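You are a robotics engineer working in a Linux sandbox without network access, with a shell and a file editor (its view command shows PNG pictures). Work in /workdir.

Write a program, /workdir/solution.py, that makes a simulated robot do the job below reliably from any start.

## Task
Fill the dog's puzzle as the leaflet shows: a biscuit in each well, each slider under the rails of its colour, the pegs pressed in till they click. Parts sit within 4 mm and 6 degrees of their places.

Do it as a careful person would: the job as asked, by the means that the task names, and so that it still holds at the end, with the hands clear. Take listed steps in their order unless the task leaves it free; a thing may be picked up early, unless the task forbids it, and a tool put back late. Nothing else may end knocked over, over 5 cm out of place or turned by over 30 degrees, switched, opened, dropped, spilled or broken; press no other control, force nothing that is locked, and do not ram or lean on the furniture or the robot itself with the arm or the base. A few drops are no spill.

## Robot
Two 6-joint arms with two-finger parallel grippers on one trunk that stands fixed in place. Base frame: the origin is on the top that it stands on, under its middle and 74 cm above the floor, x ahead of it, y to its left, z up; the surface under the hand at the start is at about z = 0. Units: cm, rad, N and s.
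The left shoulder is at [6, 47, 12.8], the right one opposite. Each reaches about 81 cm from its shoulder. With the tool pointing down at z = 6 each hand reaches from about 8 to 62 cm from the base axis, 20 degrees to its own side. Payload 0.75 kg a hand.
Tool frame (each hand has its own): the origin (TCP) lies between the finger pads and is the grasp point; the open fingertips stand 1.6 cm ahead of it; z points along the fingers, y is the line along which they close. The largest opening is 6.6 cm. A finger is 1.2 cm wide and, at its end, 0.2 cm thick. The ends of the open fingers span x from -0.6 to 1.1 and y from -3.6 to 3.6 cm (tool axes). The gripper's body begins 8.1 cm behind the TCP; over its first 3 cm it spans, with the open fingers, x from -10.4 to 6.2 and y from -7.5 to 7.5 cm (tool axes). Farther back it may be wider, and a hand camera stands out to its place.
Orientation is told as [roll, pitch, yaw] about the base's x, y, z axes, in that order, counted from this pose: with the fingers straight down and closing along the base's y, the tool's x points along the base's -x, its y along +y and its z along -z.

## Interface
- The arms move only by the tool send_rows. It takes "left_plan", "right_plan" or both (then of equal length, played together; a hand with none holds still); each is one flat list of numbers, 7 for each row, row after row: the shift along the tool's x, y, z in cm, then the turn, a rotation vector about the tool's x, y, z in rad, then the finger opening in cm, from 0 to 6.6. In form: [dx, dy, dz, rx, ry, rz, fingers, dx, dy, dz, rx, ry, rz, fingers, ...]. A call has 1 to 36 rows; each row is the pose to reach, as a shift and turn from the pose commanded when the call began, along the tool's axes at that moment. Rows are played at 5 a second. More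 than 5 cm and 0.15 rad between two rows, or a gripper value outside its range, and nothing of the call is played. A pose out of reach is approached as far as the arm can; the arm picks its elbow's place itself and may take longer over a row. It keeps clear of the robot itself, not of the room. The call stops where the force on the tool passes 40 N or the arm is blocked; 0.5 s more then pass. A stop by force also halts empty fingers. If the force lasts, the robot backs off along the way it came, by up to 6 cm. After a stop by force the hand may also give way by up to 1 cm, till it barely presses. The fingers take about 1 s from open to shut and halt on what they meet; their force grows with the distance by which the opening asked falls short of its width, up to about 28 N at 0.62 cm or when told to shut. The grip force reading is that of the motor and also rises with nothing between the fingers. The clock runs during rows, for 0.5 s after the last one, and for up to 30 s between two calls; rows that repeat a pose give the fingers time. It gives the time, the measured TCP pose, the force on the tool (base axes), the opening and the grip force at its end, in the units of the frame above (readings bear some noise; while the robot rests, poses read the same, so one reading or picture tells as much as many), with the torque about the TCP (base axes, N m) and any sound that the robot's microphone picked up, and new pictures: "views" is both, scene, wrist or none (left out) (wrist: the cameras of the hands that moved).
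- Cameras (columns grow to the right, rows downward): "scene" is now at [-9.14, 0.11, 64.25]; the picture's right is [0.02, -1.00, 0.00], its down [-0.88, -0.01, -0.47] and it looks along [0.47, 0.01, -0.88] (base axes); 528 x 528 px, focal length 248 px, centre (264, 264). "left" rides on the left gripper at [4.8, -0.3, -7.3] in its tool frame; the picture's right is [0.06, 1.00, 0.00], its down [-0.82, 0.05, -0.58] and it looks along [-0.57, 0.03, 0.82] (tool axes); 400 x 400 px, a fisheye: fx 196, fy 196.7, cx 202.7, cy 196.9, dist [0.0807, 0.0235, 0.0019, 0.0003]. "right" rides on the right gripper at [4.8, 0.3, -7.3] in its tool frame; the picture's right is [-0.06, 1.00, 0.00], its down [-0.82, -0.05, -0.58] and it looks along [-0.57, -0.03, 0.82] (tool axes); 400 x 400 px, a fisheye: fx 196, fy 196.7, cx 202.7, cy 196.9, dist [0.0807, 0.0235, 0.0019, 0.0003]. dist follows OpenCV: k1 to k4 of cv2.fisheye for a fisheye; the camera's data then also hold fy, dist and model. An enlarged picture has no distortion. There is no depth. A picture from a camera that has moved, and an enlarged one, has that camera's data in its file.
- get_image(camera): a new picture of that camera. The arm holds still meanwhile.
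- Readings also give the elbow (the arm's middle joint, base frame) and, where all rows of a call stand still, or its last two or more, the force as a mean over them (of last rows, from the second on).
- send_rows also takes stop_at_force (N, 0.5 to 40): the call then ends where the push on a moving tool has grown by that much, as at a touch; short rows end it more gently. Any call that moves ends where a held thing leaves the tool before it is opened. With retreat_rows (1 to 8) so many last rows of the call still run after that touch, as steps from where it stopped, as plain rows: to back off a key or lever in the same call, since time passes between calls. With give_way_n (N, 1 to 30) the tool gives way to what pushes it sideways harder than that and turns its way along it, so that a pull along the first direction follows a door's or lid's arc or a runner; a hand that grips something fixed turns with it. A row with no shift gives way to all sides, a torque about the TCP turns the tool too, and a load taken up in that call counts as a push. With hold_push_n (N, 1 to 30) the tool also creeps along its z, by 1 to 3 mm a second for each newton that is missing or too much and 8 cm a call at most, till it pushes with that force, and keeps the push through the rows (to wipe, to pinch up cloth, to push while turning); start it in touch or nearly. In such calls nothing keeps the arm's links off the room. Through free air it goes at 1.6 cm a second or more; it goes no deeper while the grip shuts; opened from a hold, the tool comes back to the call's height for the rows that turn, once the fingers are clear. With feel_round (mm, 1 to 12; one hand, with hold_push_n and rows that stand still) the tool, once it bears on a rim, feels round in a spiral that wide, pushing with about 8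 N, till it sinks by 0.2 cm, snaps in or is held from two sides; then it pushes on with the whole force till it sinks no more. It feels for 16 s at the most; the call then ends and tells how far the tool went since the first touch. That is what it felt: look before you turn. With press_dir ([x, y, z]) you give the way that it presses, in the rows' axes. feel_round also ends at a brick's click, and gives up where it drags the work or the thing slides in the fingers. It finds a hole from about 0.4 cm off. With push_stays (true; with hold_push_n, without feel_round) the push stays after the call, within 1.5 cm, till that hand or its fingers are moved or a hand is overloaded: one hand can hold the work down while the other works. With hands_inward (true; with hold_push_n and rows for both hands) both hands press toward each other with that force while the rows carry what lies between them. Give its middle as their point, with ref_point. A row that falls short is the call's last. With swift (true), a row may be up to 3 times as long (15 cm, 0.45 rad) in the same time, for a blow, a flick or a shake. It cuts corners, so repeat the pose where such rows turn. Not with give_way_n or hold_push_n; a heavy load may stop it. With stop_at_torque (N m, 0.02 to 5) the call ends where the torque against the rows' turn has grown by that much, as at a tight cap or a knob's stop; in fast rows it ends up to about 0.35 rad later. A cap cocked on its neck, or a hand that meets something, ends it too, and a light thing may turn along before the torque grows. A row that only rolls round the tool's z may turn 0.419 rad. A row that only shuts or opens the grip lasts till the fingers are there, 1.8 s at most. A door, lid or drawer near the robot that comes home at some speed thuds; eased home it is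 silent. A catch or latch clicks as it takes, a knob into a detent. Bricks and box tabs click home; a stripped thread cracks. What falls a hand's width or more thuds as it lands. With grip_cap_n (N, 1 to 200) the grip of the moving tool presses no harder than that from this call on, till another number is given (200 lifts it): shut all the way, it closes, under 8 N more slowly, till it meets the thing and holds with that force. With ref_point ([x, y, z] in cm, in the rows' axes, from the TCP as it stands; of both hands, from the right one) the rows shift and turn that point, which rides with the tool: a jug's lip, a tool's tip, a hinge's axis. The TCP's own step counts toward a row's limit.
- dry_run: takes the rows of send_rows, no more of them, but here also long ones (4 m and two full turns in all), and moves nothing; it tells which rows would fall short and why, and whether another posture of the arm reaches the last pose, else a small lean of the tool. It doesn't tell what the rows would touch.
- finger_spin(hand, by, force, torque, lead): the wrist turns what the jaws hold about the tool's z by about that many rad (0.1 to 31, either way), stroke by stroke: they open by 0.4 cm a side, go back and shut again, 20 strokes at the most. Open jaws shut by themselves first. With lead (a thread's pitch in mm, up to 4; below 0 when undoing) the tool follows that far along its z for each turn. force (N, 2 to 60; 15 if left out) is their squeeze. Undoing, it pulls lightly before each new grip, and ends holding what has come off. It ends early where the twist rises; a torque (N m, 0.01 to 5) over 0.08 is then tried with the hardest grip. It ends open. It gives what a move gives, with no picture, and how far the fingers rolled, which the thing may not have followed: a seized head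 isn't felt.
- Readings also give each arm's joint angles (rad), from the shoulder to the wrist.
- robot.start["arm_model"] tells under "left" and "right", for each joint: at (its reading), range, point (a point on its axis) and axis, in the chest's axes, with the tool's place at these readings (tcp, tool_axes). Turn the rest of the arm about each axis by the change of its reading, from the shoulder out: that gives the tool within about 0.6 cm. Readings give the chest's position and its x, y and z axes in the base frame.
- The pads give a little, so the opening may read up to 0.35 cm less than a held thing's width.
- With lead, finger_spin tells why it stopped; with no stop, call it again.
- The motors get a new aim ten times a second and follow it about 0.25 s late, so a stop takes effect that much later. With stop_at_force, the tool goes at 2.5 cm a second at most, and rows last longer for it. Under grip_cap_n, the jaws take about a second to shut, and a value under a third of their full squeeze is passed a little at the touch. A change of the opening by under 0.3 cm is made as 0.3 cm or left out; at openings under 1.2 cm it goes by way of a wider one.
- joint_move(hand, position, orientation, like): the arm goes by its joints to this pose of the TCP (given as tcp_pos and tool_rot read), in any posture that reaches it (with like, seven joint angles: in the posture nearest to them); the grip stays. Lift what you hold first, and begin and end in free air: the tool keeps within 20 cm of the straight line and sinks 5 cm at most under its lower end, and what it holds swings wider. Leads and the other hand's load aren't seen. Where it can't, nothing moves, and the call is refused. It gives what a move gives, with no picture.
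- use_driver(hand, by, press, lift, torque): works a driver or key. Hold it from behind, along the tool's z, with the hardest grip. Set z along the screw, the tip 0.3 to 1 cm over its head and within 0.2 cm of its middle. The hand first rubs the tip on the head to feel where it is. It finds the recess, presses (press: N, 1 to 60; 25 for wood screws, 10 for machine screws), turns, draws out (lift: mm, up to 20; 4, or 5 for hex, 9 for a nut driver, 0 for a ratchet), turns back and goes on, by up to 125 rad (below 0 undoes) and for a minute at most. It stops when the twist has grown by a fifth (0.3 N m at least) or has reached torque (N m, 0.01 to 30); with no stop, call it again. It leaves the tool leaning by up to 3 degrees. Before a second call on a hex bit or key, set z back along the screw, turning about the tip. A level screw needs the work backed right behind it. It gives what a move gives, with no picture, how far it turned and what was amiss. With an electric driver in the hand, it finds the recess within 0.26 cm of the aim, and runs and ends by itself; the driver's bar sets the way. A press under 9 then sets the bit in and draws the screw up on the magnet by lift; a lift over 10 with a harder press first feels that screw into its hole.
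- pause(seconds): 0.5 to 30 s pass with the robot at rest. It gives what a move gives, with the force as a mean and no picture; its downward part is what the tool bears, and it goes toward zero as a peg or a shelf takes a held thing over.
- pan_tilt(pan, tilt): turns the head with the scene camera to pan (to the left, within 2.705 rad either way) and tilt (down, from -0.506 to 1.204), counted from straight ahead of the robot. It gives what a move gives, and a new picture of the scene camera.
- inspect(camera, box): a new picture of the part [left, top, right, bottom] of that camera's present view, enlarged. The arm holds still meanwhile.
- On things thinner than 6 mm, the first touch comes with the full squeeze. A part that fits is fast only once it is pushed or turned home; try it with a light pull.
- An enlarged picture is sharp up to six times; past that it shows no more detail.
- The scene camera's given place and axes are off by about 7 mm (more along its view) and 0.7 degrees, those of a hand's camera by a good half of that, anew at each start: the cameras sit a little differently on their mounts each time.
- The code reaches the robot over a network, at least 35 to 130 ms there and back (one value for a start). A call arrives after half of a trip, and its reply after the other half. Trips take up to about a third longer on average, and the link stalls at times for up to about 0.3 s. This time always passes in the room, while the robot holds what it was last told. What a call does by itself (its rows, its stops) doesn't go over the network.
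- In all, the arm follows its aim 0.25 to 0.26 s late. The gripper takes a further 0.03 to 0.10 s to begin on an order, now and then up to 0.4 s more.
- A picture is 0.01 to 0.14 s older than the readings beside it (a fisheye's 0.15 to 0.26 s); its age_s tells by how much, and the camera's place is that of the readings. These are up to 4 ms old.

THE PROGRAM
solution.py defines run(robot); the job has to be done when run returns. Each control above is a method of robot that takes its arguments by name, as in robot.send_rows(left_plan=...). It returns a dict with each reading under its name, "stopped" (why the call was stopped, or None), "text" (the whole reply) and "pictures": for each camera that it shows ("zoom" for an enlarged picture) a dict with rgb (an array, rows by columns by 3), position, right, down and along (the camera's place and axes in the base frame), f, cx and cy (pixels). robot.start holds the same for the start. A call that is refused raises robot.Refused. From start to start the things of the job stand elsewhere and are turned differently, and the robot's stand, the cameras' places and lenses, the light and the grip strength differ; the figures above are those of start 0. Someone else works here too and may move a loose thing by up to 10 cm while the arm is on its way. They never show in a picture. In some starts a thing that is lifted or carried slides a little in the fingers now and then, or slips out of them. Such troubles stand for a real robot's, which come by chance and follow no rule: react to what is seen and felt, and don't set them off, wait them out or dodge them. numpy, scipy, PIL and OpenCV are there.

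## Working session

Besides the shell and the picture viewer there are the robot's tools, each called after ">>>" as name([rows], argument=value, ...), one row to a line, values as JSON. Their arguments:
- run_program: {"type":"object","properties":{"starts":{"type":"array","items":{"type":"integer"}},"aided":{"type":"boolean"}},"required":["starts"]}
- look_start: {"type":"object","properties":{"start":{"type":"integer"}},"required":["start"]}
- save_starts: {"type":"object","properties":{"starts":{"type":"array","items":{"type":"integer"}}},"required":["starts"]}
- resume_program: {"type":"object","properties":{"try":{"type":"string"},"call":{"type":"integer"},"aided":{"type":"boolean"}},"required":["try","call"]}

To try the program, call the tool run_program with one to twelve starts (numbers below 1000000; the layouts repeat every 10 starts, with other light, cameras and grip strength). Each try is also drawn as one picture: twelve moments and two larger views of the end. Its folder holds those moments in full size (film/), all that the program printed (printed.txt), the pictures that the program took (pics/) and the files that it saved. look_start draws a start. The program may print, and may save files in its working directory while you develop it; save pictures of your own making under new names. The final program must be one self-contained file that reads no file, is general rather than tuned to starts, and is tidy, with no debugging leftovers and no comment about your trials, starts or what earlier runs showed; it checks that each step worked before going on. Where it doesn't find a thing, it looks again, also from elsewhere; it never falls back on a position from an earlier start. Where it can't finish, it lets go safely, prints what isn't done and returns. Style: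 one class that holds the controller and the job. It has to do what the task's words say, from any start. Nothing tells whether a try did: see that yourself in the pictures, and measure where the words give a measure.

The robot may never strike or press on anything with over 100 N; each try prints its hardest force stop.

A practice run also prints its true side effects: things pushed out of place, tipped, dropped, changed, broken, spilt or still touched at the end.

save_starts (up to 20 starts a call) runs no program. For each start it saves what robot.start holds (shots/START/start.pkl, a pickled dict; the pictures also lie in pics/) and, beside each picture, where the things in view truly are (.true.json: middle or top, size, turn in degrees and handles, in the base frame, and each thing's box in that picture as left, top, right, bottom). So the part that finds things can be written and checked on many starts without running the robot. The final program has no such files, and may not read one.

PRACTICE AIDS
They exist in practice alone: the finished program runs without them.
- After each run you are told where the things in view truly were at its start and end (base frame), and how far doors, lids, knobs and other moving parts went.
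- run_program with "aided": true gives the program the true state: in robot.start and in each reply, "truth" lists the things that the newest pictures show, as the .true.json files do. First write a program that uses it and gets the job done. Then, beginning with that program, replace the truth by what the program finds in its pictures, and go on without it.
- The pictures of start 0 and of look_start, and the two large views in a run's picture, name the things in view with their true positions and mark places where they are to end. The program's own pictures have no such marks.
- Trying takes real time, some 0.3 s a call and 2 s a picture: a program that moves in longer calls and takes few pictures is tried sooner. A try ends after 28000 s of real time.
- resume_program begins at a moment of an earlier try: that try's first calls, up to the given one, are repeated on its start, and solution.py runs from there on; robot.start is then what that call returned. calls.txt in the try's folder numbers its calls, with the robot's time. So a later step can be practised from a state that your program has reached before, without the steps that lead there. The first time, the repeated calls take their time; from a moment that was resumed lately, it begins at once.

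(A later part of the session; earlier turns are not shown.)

```bash
cd /workdir; ls runs; wc -l dev/*.py; sed -n 95,360p runs/010_start0/log.txt
```

```text
002_start0
003_start0
004_start0
006_start0
007_start14
007_start27
007_start3
007_start9
008_start0
009_start11
009_start12
009_start15
009_start16
009_start18
009_start19
010_start0
   41 dev/ba0.py
   32 dev/base0.py
   11 dev/bundle.py
   77 dev/devrun.py
   30 dev/env0.py
   29 dev/kin0.py
    7 dev/load.py
   13 dev/mont.py
  171 dev/p1_geom.py
   79 dev/p2_shapes.py
  241 dev/p3_vision.py
  187 dev/p3_vision_old.py
   57 dev/p4_arm.py
  451 dev/p5_job.py
   46 dev/prep.py
   61 dev/shapes0.py
   13 dev/viz.py
   51 dev/x1.py
   12 dev/x2.py
 1609 total
  grip (6.6,) -> 6.6 0.1
  move #103 l  to [ 0. 14. 16.] off [ 0.02  0.11 -0.2 ] [0.3 0.3 0.3] F [-1.  4. -1.] lag [  1.  -3. -14.   2.  -5.  -5.]
look 25 #104 left corr [ 0.36 -0.46 -0.01] [ 0.6 -4.3  2.2] all 0.73/380 tgt 0.68
  move #105 l  to [ 0.  6. 10.] off [-0.    0.04 -0.03] [ 0.3 -0.2 -0.1] F [-2.  5.  0.] lag [ -2.  -3. -12.   9.  -8.  -8.]
look 26 #106 left corr [-0.33  0.05  0.01] [ 0.4  0.7 -0.4] all 0.74/417 tgt 0.74
== pick slider t=147.2 #106 [-1.57  0.  ]
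  move #107 l  to [ 1.88 22.35  7.71] off [ 0.08 -0.03 -0.22] [ 0.5  0.2 -0.3] F [ 1. -2.  2.] lag [ -2. -14.   6.  -1.  -9.  -2.]
look 27 #108 left corr [ 0.11 -0.07 -0.08] [ 0.1 -0.5  0.1] all 0.64/343 tgt 0.98 | slider at [ 1.86 22.61  0.83] yaw -6.1 lean [0. 0.] | est-true [-0.02 -0.12 -0.07] zspan [0.9, 3.9] tyaw -6.0
  move #109 l  to [ 1.83 22.31  5.43] off [ 0.02 -0.07  0.33] [-0.6 -0.4  0.1] F [ 0. -1.  2.] lag [-3.  1.  4.  8. -7. -6.]
look 28 #110 left corr [-0.07 -0.03  0.02] [0.1 0.  0.1] all 0.68/332 tgt 0.95 | slider at [ 1.87 22.56  0.83] yaw -6.2 lean [0. 0.] | est-true [-0.02 -0.16 -0.07] zspan [0.9, 3.9] tyaw -6.0
  settle 1 left [ 0.05  0.02 -0.04] [ 0.3 -0.1 -0. ]
  move #112 l  to [ 1.83 22.27  3.63] off [0.03 0.02 0.03] [-0.4 -0.2 -0.1] F [ 1. -1.  2.] lag [ 2.  5. -3. -3.  1.  2.]
  settle 0 left [-0.04 -0.01 -0.03] [0.4 0.2 0.1]
  grip (0.0, 200) -> 2.07 28.0
  move #114 l T to [ 1.87 22.38  5.05] off [-0.16  0.15 -0.54] [0.8 0.6 0.3] F [-0.  1. -4.] lag [  0. -27. -16.  -2.   5.  -5.]
  move #115 l  to [4.   9.82 7.58] off [ 0.07  0.03 -0.17] [ 0.7  0.1 -0.3] F [ 1. -1.  2.] lag [  1.  -6.   7.   2. -12.   5.]
look 29 #116 left corr [-0.03  0.22  0.01] [-0.1  0.3 -0.2] all 0.64/219 tgt 0.65 | load 0.94 w=2.07 in hand [0.18 0.01 2.59] at [ 4.03 10.42  4.83] yaw 0.2 lean [ 0.4 -1. ] | est-true [-0.04  0.27  0.13] zspan [4.7, 7.8] tyaw 0.0
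  move #117 l  to [3.99 9.83 6.55] off [ 0.07 -0.06 -0.12] [-0.1  0.1  0.1] F [ 0. -1.  1.] lag [ 3. -7.  6. -2. -6.  5.]
  settle 0 left [-0.06  0.06  0.13] [ 0.1 -0.1 -0.1]
look 30 #118 left corr [ 0.02 -0.01  0.08] [ 0.1 -0.3  0. ] all 0.67/217 tgt 0.68 | load 0.91 w=2.07 in hand [ 0.2  -0.01  2.57] at [4.05 9.93 3.94] yaw -0.2 lean [-0.5  0.2] | est-true [-0.01  0.21  0.14] zspan [3.7, 6.8] tyaw 0.0
  move #119 l  to [4.02 9.8  6.03] off [-0.03 -0.01  0.02] [-0.3 -0.   0.2] F [ 1. -2.  2.] lag [-2. -3.  1.  2. -1. -5.]
  settle 0 left [ 0.03  0.03 -0.02] [ 0.3  0.  -0.2]
  move #120 l T to [4.02 9.8  4.87] off [ 0.01 -0.02  0.26] [-0.2  0.   0.2] F [ 0.  1. 13.] lag [-1.  1.  5. -0. -6. -5.]
look 31 #121 left corr [-0.04 -0.03 -0.  ] [ 0.1 -0.1 -0.1] all 0.69/203 tgt 0.69 | load 0.83 w=2.07 in hand [ 0.22 -0.09  2.41] at [3.88 9.99 2.72] yaw 1.2 lean [-1.  -3.4] | est-true [-0.18  0.17  0.32] zspan [2.4, 5.4] tyaw 0.0
  move #122 l T to [4.13 8.93 4.71] off [-0.04 -0.14  0.4 ] [-0.1  0.1  0.1] F [-2.  1. 17.] lag [ -4.  -0.  12.   1. -15.  -8.]
  move #123 l T to [4.13 7.93 4.71] off [-0.06 -0.01  0.4 ] [-0.4 -0.2  0.2] F [-4.  6.  5.] lag [  1.   7. -15.  -1.   3.   0.]
  move #124 l T to [4.13 6.93 4.71] off [-0.06 -0.05  0.39] [-0.4 -0.3  0.1] F [-3.  7.  7.] lag [  0.   6. -14.   1.   5.  -1.]
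  move #125 l T to [4.13 5.93 4.71] off [-0.05  0.02  0.39] [-0.4 -0.2  0.2] F [-3.  7.  4.] lag [  2.   8. -17.   1.   5.   1.]
  move #126 l T to [4.13 4.93 4.71] off [-0.03  0.05  0.39] [-0.5 -0.1  0.3] F [-4.  7.  5.] lag [  3.   9. -20.  -1.   8.   0.]
  move #127 l T to [4.13 3.93 4.71] off [-0.02 -0.04  0.41] [-0.2  0.   0.2] F [-3.  7.  6.] lag [ 2.  3. -8. -2. -4.  0.]
  move #128 l T to [4.13 3.33 4.71] off [-0.03  0.41  0.42] [ 0.3 -0.  -0.3] F [-4. 15.  9.] lag [  5.  11. -21.   2.  -7.   5.]
look 32 #129 left corr [-0.04 -0.19 -0.14] [0. 0. 0.] all 0.70/257 tgt 0.7 | load 0.79 w=2.07 in hand [ 0.21 -0.08  2.61] at [3.95 3.61 2.38] yaw -0.2 lean [ 0.  -1.6] | est-true [-0.15 -0.02 -0.02] zspan [2.4, 5.4] tyaw 0.0
  grip (3.2,) -> 3.06 0.0
  move #131 l  to [4.   3.31 8.89] off [-0.14  0.2  -1.54] [1.6 0.7 0.1] F [-1.  1. -3.] lag [ -1. -39. -19.   2.   8.   2.]
look 33 #132 left corr [ 0.09 -0.03 -0.07] [-0.1  0.5 -0. ] all 0.69/336 tgt 0.89 | slider at [4.06 3.63 2.58] yaw 0.6 lean [0. 0.] | est-true [-0.04  0.04  0.18] zspan [2.4, 5.4] tyaw 0.0
== pick slider t=177.2 #132 [-1.57  0.  ]
  move #133 l  to [10.72 21.57  7.71] off [-0.06  0.1  -0.14] [ 0.2  0.2 -0.1] F [ 2. -2.  1.] lag [-1. -5. -1. -2. -2. -1.]
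look 34 #134 left corr [ 0.24 -0.11  0.03] [ 0.4 -0.4  0. ] all 0.64/199 tgt 0.92 | slider at [10.93 21.7   0.88] yaw -6.5 lean [0. 0.] | est-true [ 0.09 -0.08 -0.02] zspan [0.9, 3.9] tyaw -6.0
  move #135 l  to [10.89 21.41  5.48] off [0.   0.   0.16] [-0.3 -0.   0. ] F [ 1. -1.  2.] lag [ 1.  1. -1. -1. -2.  1.]
look 35 #136 left corr [-0.11  0.01  0.1 ] [0.2 0.3 0.1] all 0.64/200 tgt 0.92 | slider at [10.85 21.68  0.9 ] yaw -6.1 lean [0. 0.] | est-true [ 0.01 -0.1   0.  ] zspan [0.9, 3.9] tyaw -6.0
  settle 1 left [-0.03  0.02 -0.04] [0.1 0.1 0.3]
  move #138 l  to [10.82 21.38  3.7 ] off [ 0.01 -0.02  0.07] [ 0.1 -0.  -0.2] F [ 0. -2.  2.] lag [ 2. -1.  3.  1. -6.  6.]
  settle 0 left [-0.01  0.02 -0.07] [-0.1  0.   0.2]
  grip (0.0, 200) -> 2.07 27.7
  move #140 l T to [10.8  21.42  5.24] off [ 0.01 -0.05 -0.2 ] [0.3 0.2 0.1] F [-0.  0. -4.] lag [ -0. -34. -13.   2.   5.  -4.]
  move #141 l  to [-3.99  9.73  7.7 ] off [ 0.02  0.02 -0.15] [-0.   0.  -0.4] F [ 1. -1.  1.] lag [ 4. -2. -2. -1.  0.  9.]
look 36 #142 left corr [-0.01  0.19  0.25] [-0.2  0.1 -0. ] all 0.69/200 tgt 0.69 | load 0.94 w=2.07 in hand [ 0.34 -0.    2.56] at [-3.93 10.28  5.24] yaw -0.4 lean [ 0.7 -0.1] | est-true [0.05 0.21 0.24] zspan [5.0, 8.0] tyaw 0.0
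  move #143 l  to [-4.02  9.66  6.52] off [-0.1  -0.05 -0.08] [0.1 0.1 0. ] F [ 0. -1.  2.] lag [ 1. -5.  1. -3. -3.  5.]
  settle 0 left [0.11 0.04 0.08] [-0.1 -0.1 -0. ]
look 37 #144 left corr [-0.01  0.01 -0.02] [ 0.   0.1 -0. ] all 0.67/197 tgt 0.67 | load 0.94 w=2.07 in hand [ 0.34 -0.    2.54] at [-4.13  9.99  3.87] yaw -0.1 lean [ 0.2 -0.2] | est-true [0.09 0.29 0.27] zspan [3.6, 6.7] tyaw 0.0
  move #145 l  to [-4.01  9.66  6.  ] off [-0.04 -0.04  0.04] [-0.2 -0.1  0.1] F [ 0. -2.  2.] lag [-1. -2. -1. -2.  2.  2.]
  settle 0 left [ 0.03  0.05 -0.04] [ 0.2  0.1 -0.1]
  move #146 l T to [-4.01  9.66  4.84] off [ 0.02 -0.06  0.31] [-0.1 -0.1  0.1] F [ 1.  1. 10.] lag [-2.  2.  4.  1. -6. -0.]
look 38 #147 left corr [-0.05  0.   -0.04] [ 0.1  0.1 -0.1] all 0.67/193 tgt 0.67 | load 0.77 w=2.07 in hand [0.33 0.02 2.5 ] at [-3.99  9.94  2.61] yaw -0.7 lean [ 0.3 -1.8] | est-true [0.03 0.22 0.21] zspan [2.4, 5.4] tyaw 0.0
  move #148 l T to [-4.05  8.75  4.81] off [ 0.06 -0.06  0.34] [ 0.1 -0.1  0.1] F [-1.  6.  4.] lag [  2.   1.  -9.   0. -12.   2.]
  move #149 l T to [-4.05  7.75  4.81] off [ 0.06 -0.06  0.33] [ 0.1 -0.2  0.1] F [-1.  5.  3.] lag [ 1.  0. -9.  3. -5. -1.]
  move #150 l T to [-4.05  6.75  4.81] off [ 0.07 -0.09  0.33] [-0.1 -0.1  0.1] F [-1.  7.  5.] lag [ 2.  0. -9.  1. -3.  1.]
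  move #151 l T to [-4.05  5.75  4.81] off [ 0.08 -0.09  0.32] [-0.1 -0.1  0.2] F [-1.  6.  4.] lag [ 2.  0. -9.  2. -2. -1.]
  move #152 l T to [-4.05  4.75  4.81] off [ 0.05 -0.06  0.33] [-0.1 -0.2  0.2] F [-1.  6.  5.] lag [  1.   1. -11.   3.  -1.  -2.]
  move #153 l T to [-4.05  3.75  4.81] off [ 0.03 -0.07  0.32] [-0.1 -0.2  0.1] F [-2.  7.  4.] lag [  1.   1. -11.   4.  -1.  -3.]
  move #154 l T to [-4.05  3.15  4.81] off [0.05 0.34 0.3 ] [ 0.9 -0.   0.2] F [-3. 16.  7.] lag [  2.   3. -15.   4. -16.  -2.]
look 39 #155 left corr [ 0.02 -0.13 -0.13] [-0.2 -0.6  0.1] all 0.72/227 tgt 0.71 | load 0.81 w=2.07 in hand [0.39 0.01 2.46] at [-3.93  3.68  2.51] yaw 0.1 lean [-0.8 -3.4] | est-true [-0.    0.06  0.11] zspan [2.4, 5.4] tyaw 0.0
  grip (3.2,) -> 3.1 0.1
  move #157 l  to [-3.99  3.05  8.93] off [-0.09  0.08 -0.76] [0.9 0.3 0.1] F [-1.  1. -2.] lag [  1. -41. -18.  -3.   6.   1.]
look 40 #158 left corr [ 0.05 -0.02  0.02] [ 0.1 -0.1  0.1] all 0.83/300 tgt 0.92 | slider at [-4.06  3.63  2.52] yaw 0.6 lean [0. 0.] | est-true [-0.01  0.09  0.12] zspan [2.4, 5.4] tyaw 0.0
== pick slider t=206.4 #158 [-1.57  0.35]
  move #159 l  to [ 2.83 32.28  7.76] off [0.   0.   0.18] [ 0.1 -0.2 -0.2] F [-1.  0.  3.] lag [-0.  3.  3.  5. -6. -1.]
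look 41 #160 left corr [-0.02  0.19  0.03] [ 0.1 -0.1  0.3] all 0.55/232 tgt 0.79 | slider at [ 2.92 32.21  0.91] yaw -5.9 lean [0. 0.] | est-true [ 0.03 -0.07  0.01] zspan [0.9, 3.9] tyaw -6.0
  move #161 l  to [ 2.92 32.23  5.56] off [0.13 0.02 0.08] [ 0.2 -0.1 -0. ] F [0. 0. 3.] lag [ 1.  0.  7. 11. -7. -4.]
look 42 #162 left corr [-0.1   0.01 -0.01] [-0.  -0.1 -0. ] all 0.53/231 tgt 0.63 | slider at [ 2.85 32.18  0.92] yaw -5.9 lean [0. 0.] | est-true [-0.04 -0.1   0.02] zspan [0.9, 3.9] tyaw -6.0
  settle 1 left [-0.08 -0.02 -0.18] [-0.   0.4  0.1]
  move #164 l  to [ 2.86 32.2   3.76] off [-0.14 -0.03 -0.04] [ 0.1  0.1 -0.2] F [ 0. -0.  4.] lag [-4.  1.  6. 12. -7. -5.]
  settle 5 left [-0.01  0.04 -0.  ] [0.  0.1 0. ]
  grip (0.0, 200) -> 2.07 28.1
  move #171 l T to [ 2.93 32.18  5.4 ] off [ 0.04 -0.01  0.26] [-0.4 -0.6  0. ] F [-0. -1. -4.] lag [  2. -21. -14.  -4.   0.   7.]
  move #172 l  to [ 3.98 -9.98  7.84] off [-0.23  0.16 -0.74] [ 0.9  0.7 -0.2] F [-1.  2.  0.] lag [  1. -10.  -0.   3.  -9.  -2.]
look 43 #173 left corr [-0.02  0.01 -0.04] [-0.7  0.1  0.1] all 0.69/288 tgt 0.71 | load 0.56 w=2.07 in hand [ 1.23 -0.02  2.69] at [ 3.74 -9.52  4.11] yaw -0.9 lean [ 0.6 -6.1] | est-true [-0.05 -0.03 -0.2 ] zspan [4.3, 7.4] tyaw 0.0
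  move #174 l  to [ 4.   -9.94  6.92] off [-0.12 -0.01 -0.74] [ 0.7  0.5 -0. ] F [ 3. -9.  0.] lag [ -2. -52.   8.   3. -15.  -4.]
  settle 2 left [ 0.06 -0.06  0.1 ] [-0.1 -0.4 -0.3]
look 44 #177 left corr [-0.04  0.   -0.01] [-0.1 -0.2 -0.1] all 0.61/268 tgt 0.62 | load 0.58 w=2.07 in hand [ 1.16 -0.    2.55] at [ 3.92 -9.94  4.02] yaw 0.2 lean [0.3 3.1] | est-true [-0.06  0.01 -0.09] zspan [3.8, 7.3] tyaw 1.0
  move #178 l  to [  3.98 -10.09   6.26] off [ 0.11  0.06 -0.08] [ 0.  -0.1 -0.1] F [-4.  8. -2.] lag [  3.  -6. -17.  -1.   3.   5.]
  settle 1 left [0.   0.01 0.1 ] [-0.3 -0.1 -0. ]
  move #180 l T to [  3.98 -10.09   5.1 ] off [-0.02 -0.09  0.14] [-0.3  0.1 -0. ] F [ 0. -0.  4.] lag [ 2. -5.  3. -1. -6.  1.]
look 45 #181 left corr [-0.01 -0.    0.06] [-0.1 -0.2  0. ] all 0.57/251 tgt 0.59 | load 0.47 w=2.07 in hand [ 0.95 -0.08  2.38] at [  3.88 -10.23   2.75] yaw 0.9 lean [-0.5  1.3] | est-true [-0.2  -0.12  0.25] zspan [2.4, 5.6] tyaw 0.0
  move #182 l T to [ 4.08 -9.    4.86] off [-0.02 -0.17  0.39] [-0.7 -0.1 -0. ] F [ 4. -9.  2.] lag [ -2. -43.   1.  -1.   1.   2.]
  move #183 l T to [ 4.08 -8.    4.86] off [-0.02 -0.3   0.41] [-0.6 -0.2  0.1] F [ 1. -8.  0.] lag [ -4. -48.  11.  -1.  -7.  -5.]
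  move #184 l T to [ 4.08 -7.    4.86] off [-0.06 -0.21  0.39] [-0.7 -0.2 -0.2] F [ 3. -9. -0.] lag [ -3. -44.   3.   2.  -1.   2.]
  move #185 l T to [ 4.08 -6.    4.86] off [-0.04 -0.23  0.37] [-0.7 -0.2 -0.1] F [ 3. -7.  1.] lag [ -3. -45.   5.   2.  -2.   1.]
  move #186 l T to [ 4.08 -5.    4.86] off [-0.02 -0.2   0.4 ] [-0.5 -0.2  0. ] F [ 3. -6.  0.] lag [ -3. -45.   6.   4.  -6.  -4.]
  move #187 l T to [ 4.08 -4.    4.86] off [-0.03 -0.15  0.38] [-0.6 -0.1 -0.2] F [ 3. -7.  0.] lag [ -2. -43.   3.  -0.  -4.   4.]
  move #188 l T to [ 4.08 -3.4   4.86] off [-0.01 -0.3   0.42] [-0.8 -0.  -0.1] F [ 3. -9. -1.] lag [ -2. -46.   7.  -9.  -3.   5.]
look 46 #189 left corr [ 0.02 -0.06 -0.09] [0.5 0.  0.2] all 0.65/268 tgt 0.62 | load 0.51 w=2.07 in hand [ 0.98 -0.09  2.71] at [ 3.95 -3.86  2.31] yaw 0.3 lean [-0.5 -8.2] | est-true [-0.11 -0.44 -0.21] zspan [2.4, 5.5] tyaw 0.0
  grip (3.2,) -> 3.15 0.1
  move #191 l  to [ 4.02 -3.66  9.18] off [0.08 0.12 0.05] [ 0.  -0.2  0.4] F [-0. -1. -2.] lag [ -1. -45. -12.   6.  -3.  -8.]
look 47 #192 left corr [ 0.04  0.03 -0.07] [ 0.   0.3 -0.1] all 0.68/329 tgt 0.71 | slider at [ 4.01 -3.65  2.42] yaw -0.4 lean [0. 0.] | est-true [-0.03 -0.    0.02] zspan [2.4, 5.4] tyaw 0.0
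== pick slider t=247.6 #192 [-1.57  0.26]
  move #193 l  to [12.07 31.19  7.77] off [ 0.07 -0.21  0.26] [-0.3 -0.5 -0.3] F [ 0. -0.  3.] lag [-7. -1.  6.  3. -6. -4.]
look 48 #194 left corr [ 0.08 -0.04  0.1 ] [-0.2 -0.   0.1] all 0.51/132 tgt 0.93 | slider at [12.04 31.11  0.91] yaw -6.5 lean [0. 0.] | est-true [ 0.2  -0.22  0.01] zspan [0.9, 3.9] tyaw -6.0
  move #195 l  to [12.03 31.05  5.56] off [ 0.   -0.1   0.06] [ 0.1 -0.6 -0.2] F [ 1. -1.  3.] lag [ -6.   3.   2.  10.   2. -11.]
look 49 #196 left corr [ 0.    0.   -0.05] [0.1 0.1 0.1] all 0.60/138 tgt 0.92 | slider at [12.06 31.09  0.89] yaw -6.2 lean [0. 0.] | est-true [ 0.22 -0.24 -0.01] zspan [0.9, 3.9] tyaw -6.0
  settle 1 left [-0.01  0.04 -0.08] [-0.2  0.5 -0.1]
  move #198 l  to [12.06 31.03  3.74] off [0.05 0.   0.02] [-0.2  0.2 -0.1] F [1. 0. 3.] lag [-2. -2.  6.  3. -7. -0.]
  settle 0 left [-0.05  0.01 -0.02] [ 0.2 -0.2  0.1]
  grip (0.0, 200) -> 2.07 28.3
  move #200 l T to [12.14 31.03  5.32] off [ 0.17 -0.07  0.49] [-0.6 -1.2  0.1] F [-0.  1. -4.] lag [ -2. -28. -13.  -1.   5.  -0.]
  move #201 l  to [ -3.99 -10.05   7.79] off [ 0.19  0.13 -0.63] [0.3 0.3 0. ] F [ 1. -1.  2.] lag [ 2. -7. -6. -1.  4.  3.]
look 50 #202 left corr [-0.   -0.04  0.09] [-0.2 -0.3  0.3] all 0.73/240 tgt 0.73 | load 0.89 w=2.07 in hand [ 0.93 -0.02  2.42] at [-3.78 -9.72  4.67] yaw 0.2 lean [0.6 1.5] | est-true [-0.13  0.09  0.07] zspan [4.5, 7.6] tyaw 1.0
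  move #203 l  to [ -4.   -10.34   6.53] off [ 0.04  0.06 -0.35] [0.2 0.5 0.2] F [-2.  9. -1.] lag [  3. -10. -12.  -6.   2.   2.]
  settle 1 left [-0.04 -0.01  0.07] [-0.3 -0.1  0.2]
look 51 #205 left corr [ 0.    0.02 -0.09] [ 0.1 -0.1  0.1] all 0.67/228 tgt 0.68 | load 0.93 w=2.07 in hand [ 0.93 -0.01  2.42] at [-3.95 -9.98  3.8 ] yaw 0.1 lean [-0.3 -0.4] | est-true [-0.08  0.06 -0.  ] zspan [3.7, 6.9] tyaw 0.0
  move #206 l  to [ -4.   -10.33   6.03] off [ 0.05 -0.03 -0.12] [-0.1 -0.  -0.1] F [  2. -10.   0.] lag [ -2. -50.  -5.   3.   4.   1.]
  settle 0 left [-0.05  0.03  0.12] [0.1 0.  0.1]
  move #207 l T to [ -4.   -10.33   4.87] off [ 0.06 -0.09  0.21] [-0.   0.1  0.1] F [-0. -1.  5.] lag [ -1. -11.   8.   1. -10.   1.]
look 52 #208 left corr [-0.01 -0.    0.07] [-0.6  0.2 -0.2] all 0.58/202 tgt 0.58 | load 0.79 w=2.07 in hand [ 0.9  -0.01  2.44] at [ -4.   -10.15   2.58] yaw -0.3 lean [-0.3  1.9] | est-true [-0.13  0.05  0.08] zspan [2.4, 5.6] tyaw 0.0
  move #209 l T to [-3.97 -9.36  4.87] off [ 0.02 -0.2   0.35] [-0.5  0.  -0.1] F [  3. -12.  -0.] lag [ -2. -47.   3.  -2.   2.   5.]
< truncated lines 153-170 >
...ove #227 r  to [  4.41 -23.57   6.21] off [-0.05 -0.06  0.05] [-0.3  0.3 -0.2] F [-0.  1.  2.] lag [  2.   1.   2.  -2. -11.   3.]
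  settle 0 left [ 0.06  0.06 -0.05] [ 0.3 -0.3  0.2]
  grip (0.0, 200) -> 2.55 28.3
  move #229 r T to [  4.42 -23.54   7.8 ] off [-0.04  0.03  0.09] [ 0.3 -0.1 -0.2] F [ 0. -0. -4.] lag [  0. -25. -14.   1.   7.  -5.]
  move #230 r  to [4.   7.86 9.82] off [-0.06  0.16 -0.52] [-0.4  0.2 -0. ] F [0. 2. 2.] lag [  0. -15.  12.   2. -11.  -5.]
look 57 #231 right corr [-0.   -0.03  0.11] [0.2 0.3 0.2] all 0.88/240 tgt 0.89 | load 0.91 w=2.55 in hand [ 1.   -0.    5.16] at [3.9  7.9  4.14] yaw 0.2 lean [ 0.5 -0.8] | est-true [-0.03 -0.06  0.14] zspan [4.0, 9.2] tyaw 52.0
  move #232 r  to [3.99 7.89 8.75] off [ 0.05 -0.06 -0.11] [ 0.2 -0.1 -0.2] F [1. 1. 1.] lag [ 1. -6. -3. -1.  1.  2.]
  settle 0 left [-0.06  0.05  0.11] [-0.2  0.1  0.2]
look 58 #233 right corr [0.01 0.01 0.01] [ 0.2 -0.1  0.1] all 0.90/241 tgt 0.9 | load 0.88 w=2.55 in hand [ 0.99 -0.    5.15] at [4.06 7.7  3.38] yaw -0.1 lean [-0.2 -0.5] | est-true [ 0.01 -0.15  0.18] zspan [3.2, 8.5] tyaw 52.0
  move #234 r  to [3.99 7.9  8.24] off [ 0.01 -0.09 -0.07] [-0.2 -0.1  0. ] F [-4. -7. -2.] lag [  1.  -6. -16.   2.   4.   2.]
  settle 2 left [ 0.01  0.03 -0.08] [ 0.1  0.  -0. ]
  move #237 r T to [3.99 7.9  6.84] off [-0.02  0.01  0.15] [-0.1  0.   0. ] F [0. 1. 6.] lag [ -0.  -7.   7.   1. -12.   0.]
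  press 6 -> [3.96 7.71 1.41] yaw 0.0 lean [0.  0.1] F [1.1 3.7 7.8] w 2.55 lag [-0.  8. -7. -4. 10.  0.]
  press 6 -> [3.98 7.7  1.28] yaw -0.1 lean [0.  0.1] F [ 1.   3.8 14.1] w 2.55 lag [ 0.  9. -2. -4.  4. -2.]
  press 10 -> [3.99 7.7  1.26] yaw 0.1 lean [-0.3  0.2] F [ 0.1  2.1 14.2] w 2.55 lag [-3. 17.  5. -0.  2. -1.]
  press 14 -> [3.98 7.72 1.25] yaw 0.1 lean [-0.3  0.2] F [ 0.8  3.9 16.8] w 2.55 lag [-0. 23. 11. -8.  2. -1.]
  #242 t=316.4 send_rows {'heard': 'snap'}
  press 18 -> [3.98 7.5  0.81] yaw 0.1 lean [-0.4  0.7] F [ 0.2  1.7 16. ] w 2.53 lag [-0. 29.  4. -7.  9. -1.]
  press 22 -> [4.01 7.5  0.78] yaw 0.2 lean [-0.7  0.7] F [ 0.3  5.  22.3] w 2.53 lag [-2. 39. 14. -6.  9. -3.]
  press 26 -> [4.02 7.51 0.69] yaw 0.1 lean [-0.9  0.7] F [ 1.9  8.2 25.4] w 2.55 lag [ -1.  43.  21. -12.   9.  -4.]
  press 28 -> [4.03 7.49 0.66] yaw 0.0 lean [-1.   0.8] F [ 1.6  7.8 25. ] w 2.55 lag [ -1.  46.  27. -11.   4.  -3.]
  press 0 -> [4.04 7.47 0.65] yaw 0.0 lean [-1.   0.9] F [-1.5 -5.5  7.2] w 2.55 lag [-0. -1. -3.  1. -4. -1.]
look 59 #247 right corr [0.04 0.01 0.01] [-0.1 -0.2 -0.2] all 0.90/236 tgt 0.89 | load 0.74 w=2.55 in hand [1.   0.01 5.01] at [4.06 7.43 0.78] yaw -0.4 lean [-1.1  2.2] | est-true [-0.02 -0.19  0.08] zspan [0.7, 5.9] tyaw 53.0
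  grip (3.7,) -> 3.74 0.1
  move #249 r  to [3.96 7.74 9.88] off [-0.01 -0.08 -1.17] [-1.   0.4  0. ] F [-1.  0. -2.] lag [  0. -49. -14.  -1.   3.   4.]
look 60 #250 right corr [ 0.01  0.01 -0.02] [-0.   0.3  0.1] all 0.88/300 tgt 0.94 | peg at [4.08 7.45 0.76] yaw -1.2 lean [-1.1  2.2] | est-true [ 0.   -0.17  0.06] zspan [0.7, 5.9] tyaw 53.0
== pick peg t=327.4 #250 [0.6 0. ]
  move #251 r  to [ 10.99 -24.51  10.16] off [0.07 0.06 0.43] [ 0.4 -0.5  0.2] F [ 4.  2. -1.] lag [ -2. -33.   2.  -0.   3.   6.]
look 61 #252 right corr [-0.05 -0.02 -0.06] [-0.1  0.1 -0. ] all 0.73/144 tgt 0.9 | peg at [ 10.71 -24.71   0.85] yaw -62.0 lean [0. 0.] | est-true [-0.18 -0.14 -0.05] zspan [0.9, 6.1] tyaw -10.0
  move #253 r  to [ 10.98 -24.57   7.95] off [-0.01 -0.07  0.13] [ 0.1 -0.2 -0. ] F [2. 1. 2.] lag [-1. -1. -1.  1. -3.  4.]
look 62 #254 right corr [ 0.03 -0.    0.  ] [-0. -0. -0.] all 0.71/128 tgt 0.89 | peg at [ 10.73 -24.72   0.82] yaw -61.9 lean [0. 0.] | est-true [-0.16 -0.15 -0.08] zspan [0.9, 6.1] tyaw -10.0
  settle 1 left [-0.01  0.09  0.  ] [ 0.1 -0.1 -0.1]
  move #256 r  to [ 11.   -24.58   6.12] off [0.02 0.06 0.1 ] [-0.1  0.  -0.1] F [-0.  1.  2.] lag [  0.  -4.   5.   3. -11.  -0.]
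  settle 0 left [-0.01 -0.06 -0.1 ] [ 0.1 -0.   0.1]
  grip (0.0, 200) -> 2.55 28.3
  move #258 r T to [ 10.99 -24.55   7.66] off [0.02 0.03 0.1 ] [-0.  -0.  -0.1] F [ 1.  0. -4.] lag [  0. -36. -10.   3.  -1.  -3.]
  move #259 r  to [-4.    8.03  9.75] off [-0.06  0.03 -0.28] [-0.   0.1  0.2] F [-0.  2.  3.] lag [ 1. -5. -2.  1. -2. -0.]
look 63 #260 right corr [-0.01 -0.    0.01] [ 0.1 -0.5 -0.1] all 0.93/292 tgt 0.93 | load 0.84 w=2.55 in hand [0.27 0.   5.31] at [-4.05  7.81  4.17] yaw 0.1 lean [-0.3 -0.8] | est-true [-0.05  0.01  0.07] zspan [4.1, 9.4] tyaw 52.0
  move #261 r  to [-4.01  8.06  8.8 ] off [-0.04  0.03 -0.19] [-0.2 -0.   0.1] F [-2. -8. -2.] lag [ -3. -10. -10.   3.   2.   0.]
  settle 0 left [ 0.04 -0.01  0.19] [ 0.2  0.  -0.1]
look 64 #262 right corr [-0.03 -0.02  0.01] [ 0.  -0.1  0. ] all 0.92/296 tgt 0.92 | load 0.81 w=2.55 in hand [0.29 0.   5.27] at [-4.05  7.72  3.36] yaw 0.0 lean [-0.1  0.2] | est-true [-0.05 -0.03  0.06] zspan [3.3, 8.6] tyaw 52.0
  move #263 r  to [-4.01  8.07  8.26] off [ 0.05  0.01 -0.08] [ 0.   0.3 -0. ] F [1. 7. 0.] lag [  0. -38.   1.  -2.  -4.   2.]
  settle 0 left [-0.02 -0.02  0.08] [-0.  -0.3  0. ]
  move #264 r T to [-4.01  8.07  6.86] off [ 0.01 -0.    0.64] [ 0.1 -0.   0.2] F [-1.  1. 15.] lag [  0.  -4.  13.  -0. -20.   4.]
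  press 6 -> [-4.05  7.65  1.81] yaw 0.2 lean [0.1 0.3] F [-0.8 -2.9  7.2] w 2.55 lag [-0.  2. -1. -2.  0.  1.]
  press 6 -> [-4.03  7.66  1.53] yaw 0.2 lean [0.2 0.6] F [0.6 2.6 6.4] w 2.55 lag [ 1.  2.  6. -3. -3.  2.]
  press 10 -> [-4.06  7.67  1.3 ] yaw 0.3 lean [0.1 0.7] F [-0.3  1.8 11.3] w 2.55 lag [-1. 12.  5. -0.  0.  1.]
  press 14 -> [-4.05  7.65  1.2 ] yaw 0.3 lean [0.  0.8] F [-0.5  1.  15.9] w 2.55 lag [ 0. 22.  6. -3.  0.  1.]
  #269 t=354.6 send_rows {'heard': 'snap'}
  press 18 -> [-4.05  7.61  0.76] yaw 0.3 lean [-0.1  1.2] F [-0.4  0.2 16.5] w 2.55 lag [-2. 19. 15.  0. -2. -0.]
  press 22 -> [-4.03  7.6   0.75] yaw 0.2 lean [-0.5  1.3] F [-0.4  0.6 22.1] w 2.55 lag [-2. 36. 15.  1. -1. -4.]
  press 26 -> [-4.03  7.57  0.73] yaw 0.3 lean [-0.5  1.4] F [-1.3 -2.  22.4] w 2.55 lag [ 0. 40. 23. -4. -6.  2.]
  press 28 -> [-4.03  7.49  0.61] yaw 0.2 lean [-0.5  1.5] F [ 0.2  3.9 26.3] w 2.55 lag [ 1. 45. 18. -4. -1. -0.]
  press 0 -> [-4.04  7.47  0.61] yaw 0.2 lean [-0.5  1.6] F [-0.2  1.  11.6] w 2.53 lag [-0. -1. -3.  1. -3.  0.]
look 65 #274 right corr [ 0.06  0.02 -0.  ] [-0.1  0.3  0. ] all 0.86/305 tgt 0.84 | load 0.74 w=2.53 in hand [0.24 0.   5.15] at [-4.    7.53  0.72] yaw 0.1 lean [-0.3  1.3] | est-true [ 0.01 -0.07  0.02] zspan [0.7, 5.9] tyaw 53.0
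  grip (3.7,) -> 3.74 0.1
  move #276 r  to [-4.    7.98  9.85] off [ 0.05 -0.05 -0.79] [-0.8  0.2 -0.2] F [-1. -0. -2.] lag [  1. -53.  -9.  -1.   1.  -0.]
look 66 #277 right corr [-0.1  -0.02 -0.04] [ 0.  -0.3  0.1] all 0.93/326 tgt 0.97 | peg at [-4.01  7.53  0.78] yaw 0.0 lean [-0.3  1.3] | est-true [-0.   -0.08  0.08] zspan [0.7, 5.9] tyaw 53.0
== pick peg t=365.4 #277 [0.6 0. ]
  move #278 r  to [  3.29 -31.22  10.16] off [0.11 0.01 0.66] [ 0.8 -1.4 -0.2] F [ 3.  2. -0.] lag [ -0. -23.  -0.   3.  -2.  -4.]
look 67 #279 right corr [ 0.04  0.11 -0.06] [-0.1  0.1  0. ] all 0.84/65 tgt 0.9 | peg at [  2.98 -31.42   0.87] yaw -62.2 lean [0. 0.] | est-true [-0.17 -0.12 -0.03] zspan [0.9, 6.1] tyaw -10.0
  move #280 r  to [  3.24 -31.28   7.97] off [0.06 0.1  0.22] [ 0.2 -0.3  0.1] F [-1. -0.  2.] lag [-2. -3.  3.  2. -4. -3.]
look 68 #281 right corr [-0.23 -0.12 -0.03] [ 0.   0.5 -0.1] all 0.72/65 tgt 0.91 | peg at [  2.73 -31.44   0.74] yaw -62.4 lean [0. 0.] | est-true [-0.42 -0.14 -0.16] zspan [0.9, 6.1] tyaw -10.0
  settle 1 left [-0.06 -0.01 -0.14] [-0.2  0.2 -0.1]
  move #283 r  to [  2.99 -31.3    6.04] off [-0.03  0.02  0.06] [ 0.3 -0.2  0.1] F [0. 0. 3.] lag [ 3.  3.  0. -3. -1.  6.]
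  settle 0 left [ 0.03 -0.03 -0.05] [-0.3  0.2 -0.1]
  grip (0.0, 200) -> 2.55 28.0
  move #285 r T to [  2.93 -31.24   7.64] off [0.03 0.01 0.16] [ 0.3 -0.5  0. ] F [ 0.  0. -4.] lag [  0. -26. -12.   1.   5.   3.]
  move #286 r  to [ 4.01 -7.44  9.8 ] off [-0.07 -0.01 -0.16] [-0.3  0.1  0. ] F [1. 1. 2.] lag [ 1. -3.  1.  2. -3. -4.]
look 69 #287 right corr [0.04 0.03 0.12] [-0.1  0.4 -0.2] all 0.88/243 tgt 0.89 | load 0.82 w=2.55 in hand [ 0.3  -0.01  5.32] at [ 3.95 -7.71  4.44] yaw -0.2 lean [0.9 0.3] | est-true [-0.03 -0.03  0.04] zspan [4.4, 9.7] tyaw 52.0
  move #288 r  to [ 3.97 -7.44  8.82] off [ 0.04 -0.01 -0.12] [-0.1  0.2 -0. ] F [0. 1. 2.] lag [ 3. -5.  2. -3. -3.  7.]
  settle 0 left [-0.02  0.02  0.12] [ 0.1 -0.2  0. ]
look 70 #289 right corr [ 0.02 -0.03  0.02] [-0.  0.  0.] all 0.85/239 tgt 0.87 | load 0.86 w=2.55 in hand [ 0.3  -0.01  5.33] at [ 4.05 -7.78  3.39] yaw -0.1 lean [0.1 0.1] | est-true [-0.06  0.   -0.01] zspan [3.4, 8.6] tyaw 52.0
  move #290 r  to [ 3.98 -7.45  8.33] off [ 0.   -0.04 -0.05] [-0.1  0.1 -0. ] F [0. 1. 2.] lag [ 4. -5.  2. -3. -5.  7.]
  settle 0 left [0.01 0.05 0.05] [ 0.1 -0.1  0. ]
  move #291 r T to [ 3.98 -7.45  6.93] off [-0.02  0.01  0.09] [ 0.  -0.1  0. ] F [-0. -1.  5.] lag [ 2. -2.  2. -1. -5.  6.]
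  press 6 -> [ 3.98 -7.72  1.38] yaw 0.2 lean [-0.2  0.3] F [1.1 1.3 4.7] w 2.55 lag [-2.  1.  0.  3.  3. -1.]
  press 6 -> [ 4.02 -7.71  1.31] yaw 0.2 lean [-0.2  0.3] F [ 0.1 -0.   6.6] w 2.55 lag [ 1.  6.  3. -1. -0.  2.]
  press 10 -> [ 4.   -7.76  1.18] yaw 0.2 lean [-0.2  0.4] F [-0.6 -0.8 10.9] w 2.55 lag [ 0. 11.  3. -1.  0.  1.]
  press 14 -> [ 4.01 -7.76  1.13] yaw 0.2 lean [-0.3  0.5] F [ 0.6  2.1 14. ] w 2.55 lag [-0. 17. 10.  1. -1. -1.]
  press 18 -> [ 4.03 -7.73  1.07] yaw 0.3 lean [-0.5  0.5] F [ 1.   2.6 16.4] w 2.55 lag [-0. 22. 13. -1.  1.  2.]
  #297 t=393.7 send_rows {'heard': 'snap'}
  press 22 -> [ 3.99 -7.79  0.68] yaw 0.3 lean [-0.2  0.6] F [ 2.3  4.5 20.6] w 2.55 lag [ 2. 21. 14. -5.  4.  2.]
  press 26 -> [ 4.05 -7.8   0.58] yaw 0.1 lean [-0.4  0.6] F [ 2.1  4.4 25.2] w 2.55 lag [ 0. 33. 18.  0.  3. -4.]
  press 28 -> [ 4.05 -7.8   0.55] yaw -0.0 lean [-0.4  0.5] F [ 2.7  5.2 25.7] w 2.55 lag [ 1. 37. 21. -4.  1.  1.]
  press 0 -> [ 4.04 -7.81  0.55] yaw -0.1 lean [-0.4  0.6] F [-1.8 -3.1  6.6] w 2.55 lag [ 1. -1. -2. -0. -5. -1.]
look 71 #301 right corr [0.   0.   0.01] [ 0.  -0.2  0. ] all 0.88/201 tgt 0.9 | load 0.56 w=2.55 in hand [ 0.26 -0.01  5.44] at [ 4.08 -7.76  0.45] yaw -0.1 lean [-0.6  1.5] | est-true [-0.07 -0.02 -0.25] zspan [0.7, 5.9] tyaw 53.0
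  grip (3.7,) -> 3.74 0.1
  move #303 r  to [ 4.   -7.48  9.89] off [ 0.03 -0.02 -0.3 ] [-0.6  0.2 -0.2] F [ 0.  1. -2.] lag [  1. -44.  -6.   0.  -4.  -2.]
look 72 #304 right corr [ 0.01  0.06 -0.01] [-0.1  0.1  0. ] all 0.88/287 tgt 0.96 | peg at [ 4.06 -7.85  0.75] yaw -0.3 lean [-0.6  1.5] | est-true [-0.08 -0.11  0.05] zspan [0.7, 5.9] tyaw 53.0
== pick peg t=402.6 #304 [0.6 0. ]
  move #305 r  to [  9.65 -32.37  10.15] off [0.02 0.18 0.34] [ 0.2 -0.7 -0.2] F [4. 2. 0.] lag [ -8. -32.   4.   4.  -3.  -3.]
look 73 #306 right corr [-0.05  0.01 -0.02] [-0.1  0.2  0.1] all 0.91/47 tgt 0.96 | peg at [  9.16 -32.62   0.83] yaw -61.9 lean [0. 0.] | est-true [-0.39 -0.15 -0.07] zspan [0.9, 6.1] tyaw -10.0
  move #307 r  to [  9.43 -32.48   7.93] off [ 0.05 -0.06  0.14] [ 0.2 -0.  -0.1] F [-0.  0.  2.] lag [-2. -2.  5.  1. -7. -1.]
look 74 #308 right corr [-0.   -0.04  0.  ] [-0.2  0.   0. ] all 0.88/45 tgt 0.93 | peg at [  9.17 -32.65   0.79] yaw -62.5 lean [0. 0.] | est-true [-0.38 -0.17 -0.11] zspan [0.9, 6.1] tyaw -10.0
  settle 1 left [-0.    0.03 -0.03] [-0. -0.  0.]
  move #310 r  to [  9.44 -32.51   6.09] off [-0.12  0.04 -0.03] [0. 0. 0.] F [ 0. -1.  1.] lag [ 2. -1.  2.  0. -6. -3.]
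  settle 1 left [0.04 0.08 0.11] [ 0.4  0.1 -0.2]
  grip (0.0, 200) -> 2.55 27.7
  move #313 r T to [  9.47 -32.58   7.57] off [ 0.05 -0.01  0.02] [ 0.1 -0.1  0. ] F [ 0. -0. -4.] lag [ -2. -35.  -7.   0.  -1.   1.]
  move #314 r  to [-4.03 -7.43  9.68] off [-0.16  0.06 -0.19] [-0.1  0.1  0.3] F [0. 1. 3.] lag [ 0. -6.  2.  1. -4. -0.]
look 75 #315 right corr [-0.03 -0.02  0.04] [-0.  -0.5  0.1] all 0.89/249 tgt 0.89 | load 0.84 w=2.55 in hand [0.27 0.03 5.2 ] at [-4.24 -7.59  4.34] yaw 0.2 lean [-0.3  0.2] | est-true [-0.13  0.02  0.04] zspan [4.2, 9.5] tyaw 53.0
  move #316 r  to [-4.01 -7.45  8.7 ] off [ 0.06 -0.04 -0.05] [-0.  -0.3 -0.3] F [-0.  1.  3.] lag [-5. -4. -0.  7. -2. -8.]
  settle 0 left [-0.09  0.04  0.05] [0.  0.3 0.3]
look 76 #317 right corr [ 0.01 -0.   -0.  ] [ 0.  -0.1 -0. ] all 0.90/241 tgt 0.91 | load 0.83 w=2.55 in hand [0.26 0.05 5.21] at [-3.93 -7.77  3.44] yaw -0.4 lean [-0.1  0. ] | est-true [-0.2  -0.01  0.04] zspan [3.3, 8.6] tyaw 52.0
  move #318 r  to [-4.01 -7.45  8.21] off [ 0.09 -0.03  0.  ] [ 0.1 -0.2 -0.4] F [0. 1. 2.] lag [ -4.  -2.  -2.   8.   1. -12.]
  settle 2 left [0.01 0.03 0.07] [-0.1 -0.1 -0.2]
  move #321 r T to [-4.01 -7.45  6.81] off [-0.04  0.06  0.28] [ 0.1  0.  -0. ] F [ 0. -3.  7.] lag [  1.   0.   4.   0. -10.   1.]
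  press 6 -> [-4.06 -7.71  1.66] yaw -0.0 lean [0.1 0.1] F [-0.  -0.5  6.1] w 2.55 lag [-1.  3. -2.  0.  1. -1.]
  press 6 -> [-4.04 -7.68  1.58] yaw -0.0 lean [0.1 0.2] F [-0.1 -0.2  6.8] w 2.55 lag [-2.  3.  3.  2. -2. -2.]
  press 10 -> [-4.04 -7.71  1.38] yaw -0.0 lean [0.1 0.3] F [-0.4  0.6  7.7] w 2.55 lag [-1.  8.  2.  1.  2. -2.]
  press 14 -> [-4.05 -7.7   1.26] yaw 0.1 lean [0.3 0.4] F [ 0.   0.8 13.8] w 2.55 lag [-1. 13.  8. -2. -1.  2.]
  press 18 -> [-4.05 -7.71  1.2 ] yaw 0.1 lean [0.3 0.4] F [-0.2  1.7 16.8] w 2.55 lag [-1. 20. 11. -2.  0. -1.]
  press 22 -> [-4.07 -7.72  1.15] yaw 0.1 lean [0.3 0.3] F [ 0.2  2.2 20. ] w 2.55 lag [-1. 27. 12. -3.  2. -1.]
  #328 t=433.7 send_rows {'heard': 'snap'}
  press 26 -> [-4.09 -7.82  0.8 ] yaw 0.1 lean [0.2 0.5] F [ 0.2  4.1 18.5] w 2.55 lag [-2. 26. 13. -0.  5. -3.]
  press 28 -> [-4.09 -7.86  0.73] yaw 0.0 lean [0.3 0.5] F [ 0.3  3.8 25.9] w 2.53 lag [ 0. 32. 19. -5. -1. -1.]
  press 0 -> [-4.09 -7.85  0.73] yaw 0.0 lean [0.3 0.5] F [-1.5 -3.   5.4] w 2.53 lag [-1. -0. -5.  2. -1. -2.]
look 77 #331 right corr [ 0.06 -0.01 -0.04] [-0.   0.1 -0.1] all 0.87/212 tgt 0.88 | load 0.79 w=2.53 in hand [0.23 0.05 5.16] at [-4.07 -7.84  0.74] yaw -0.1 lean [0.5 0.5] | est-true [-0.11  0.01  0.04] zspan [0.7, 6.0] tyaw 54.0
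  grip (3.7,) -> 3.74 0.1
  move #333 r  to [-4.02 -7.57  9.9 ] off [ 0.03 -0.06 -0.25] [-0.1  0.3 -0.1] F [ 0.  0. -2.] lag [  1. -39. -12.  -1.   4.  -1.]
look 78 #334 right corr [-0.03  0.04  0.01] [-0.1 -0.2  0. ] all 0.90/290 tgt 0.96 | peg at [-4.05 -7.87  0.83] yaw -0.4 lean [0.5 0.5] | est-true [-0.09 -0.01  0.13] zspan [0.7, 6.0] tyaw 54.0
  move #335 r  to [ -3.27 -40.97  21.96] off [-0.24 -0.13  0.35] [ 0.4 -1.1 -0.1] F [ 0.  0. -2.] lag [ -1. -14. -13.   1.   1.   4.]
survey 79 #339 board [20.55 -0.98] 6.3 p 0.80 [-5.1  7.5  3. ] | p 0.76 [2.6 7.6 3. ] | p 0.74 [-5.  -7.3  3. ] | p 0.66 [ 2.7 -7.2  3. ] | s0 0.56 [3.2 3.6 3. ] | s1 0.54 [ 3.1 -3.6  3. ] | s2 0.56 [-4.8  3.6  3. ] | s3 0.55 [-4.8 -3.6  3. ]
end 339 calls 87 pictures 447.3 s; real 559 cpu 18
```

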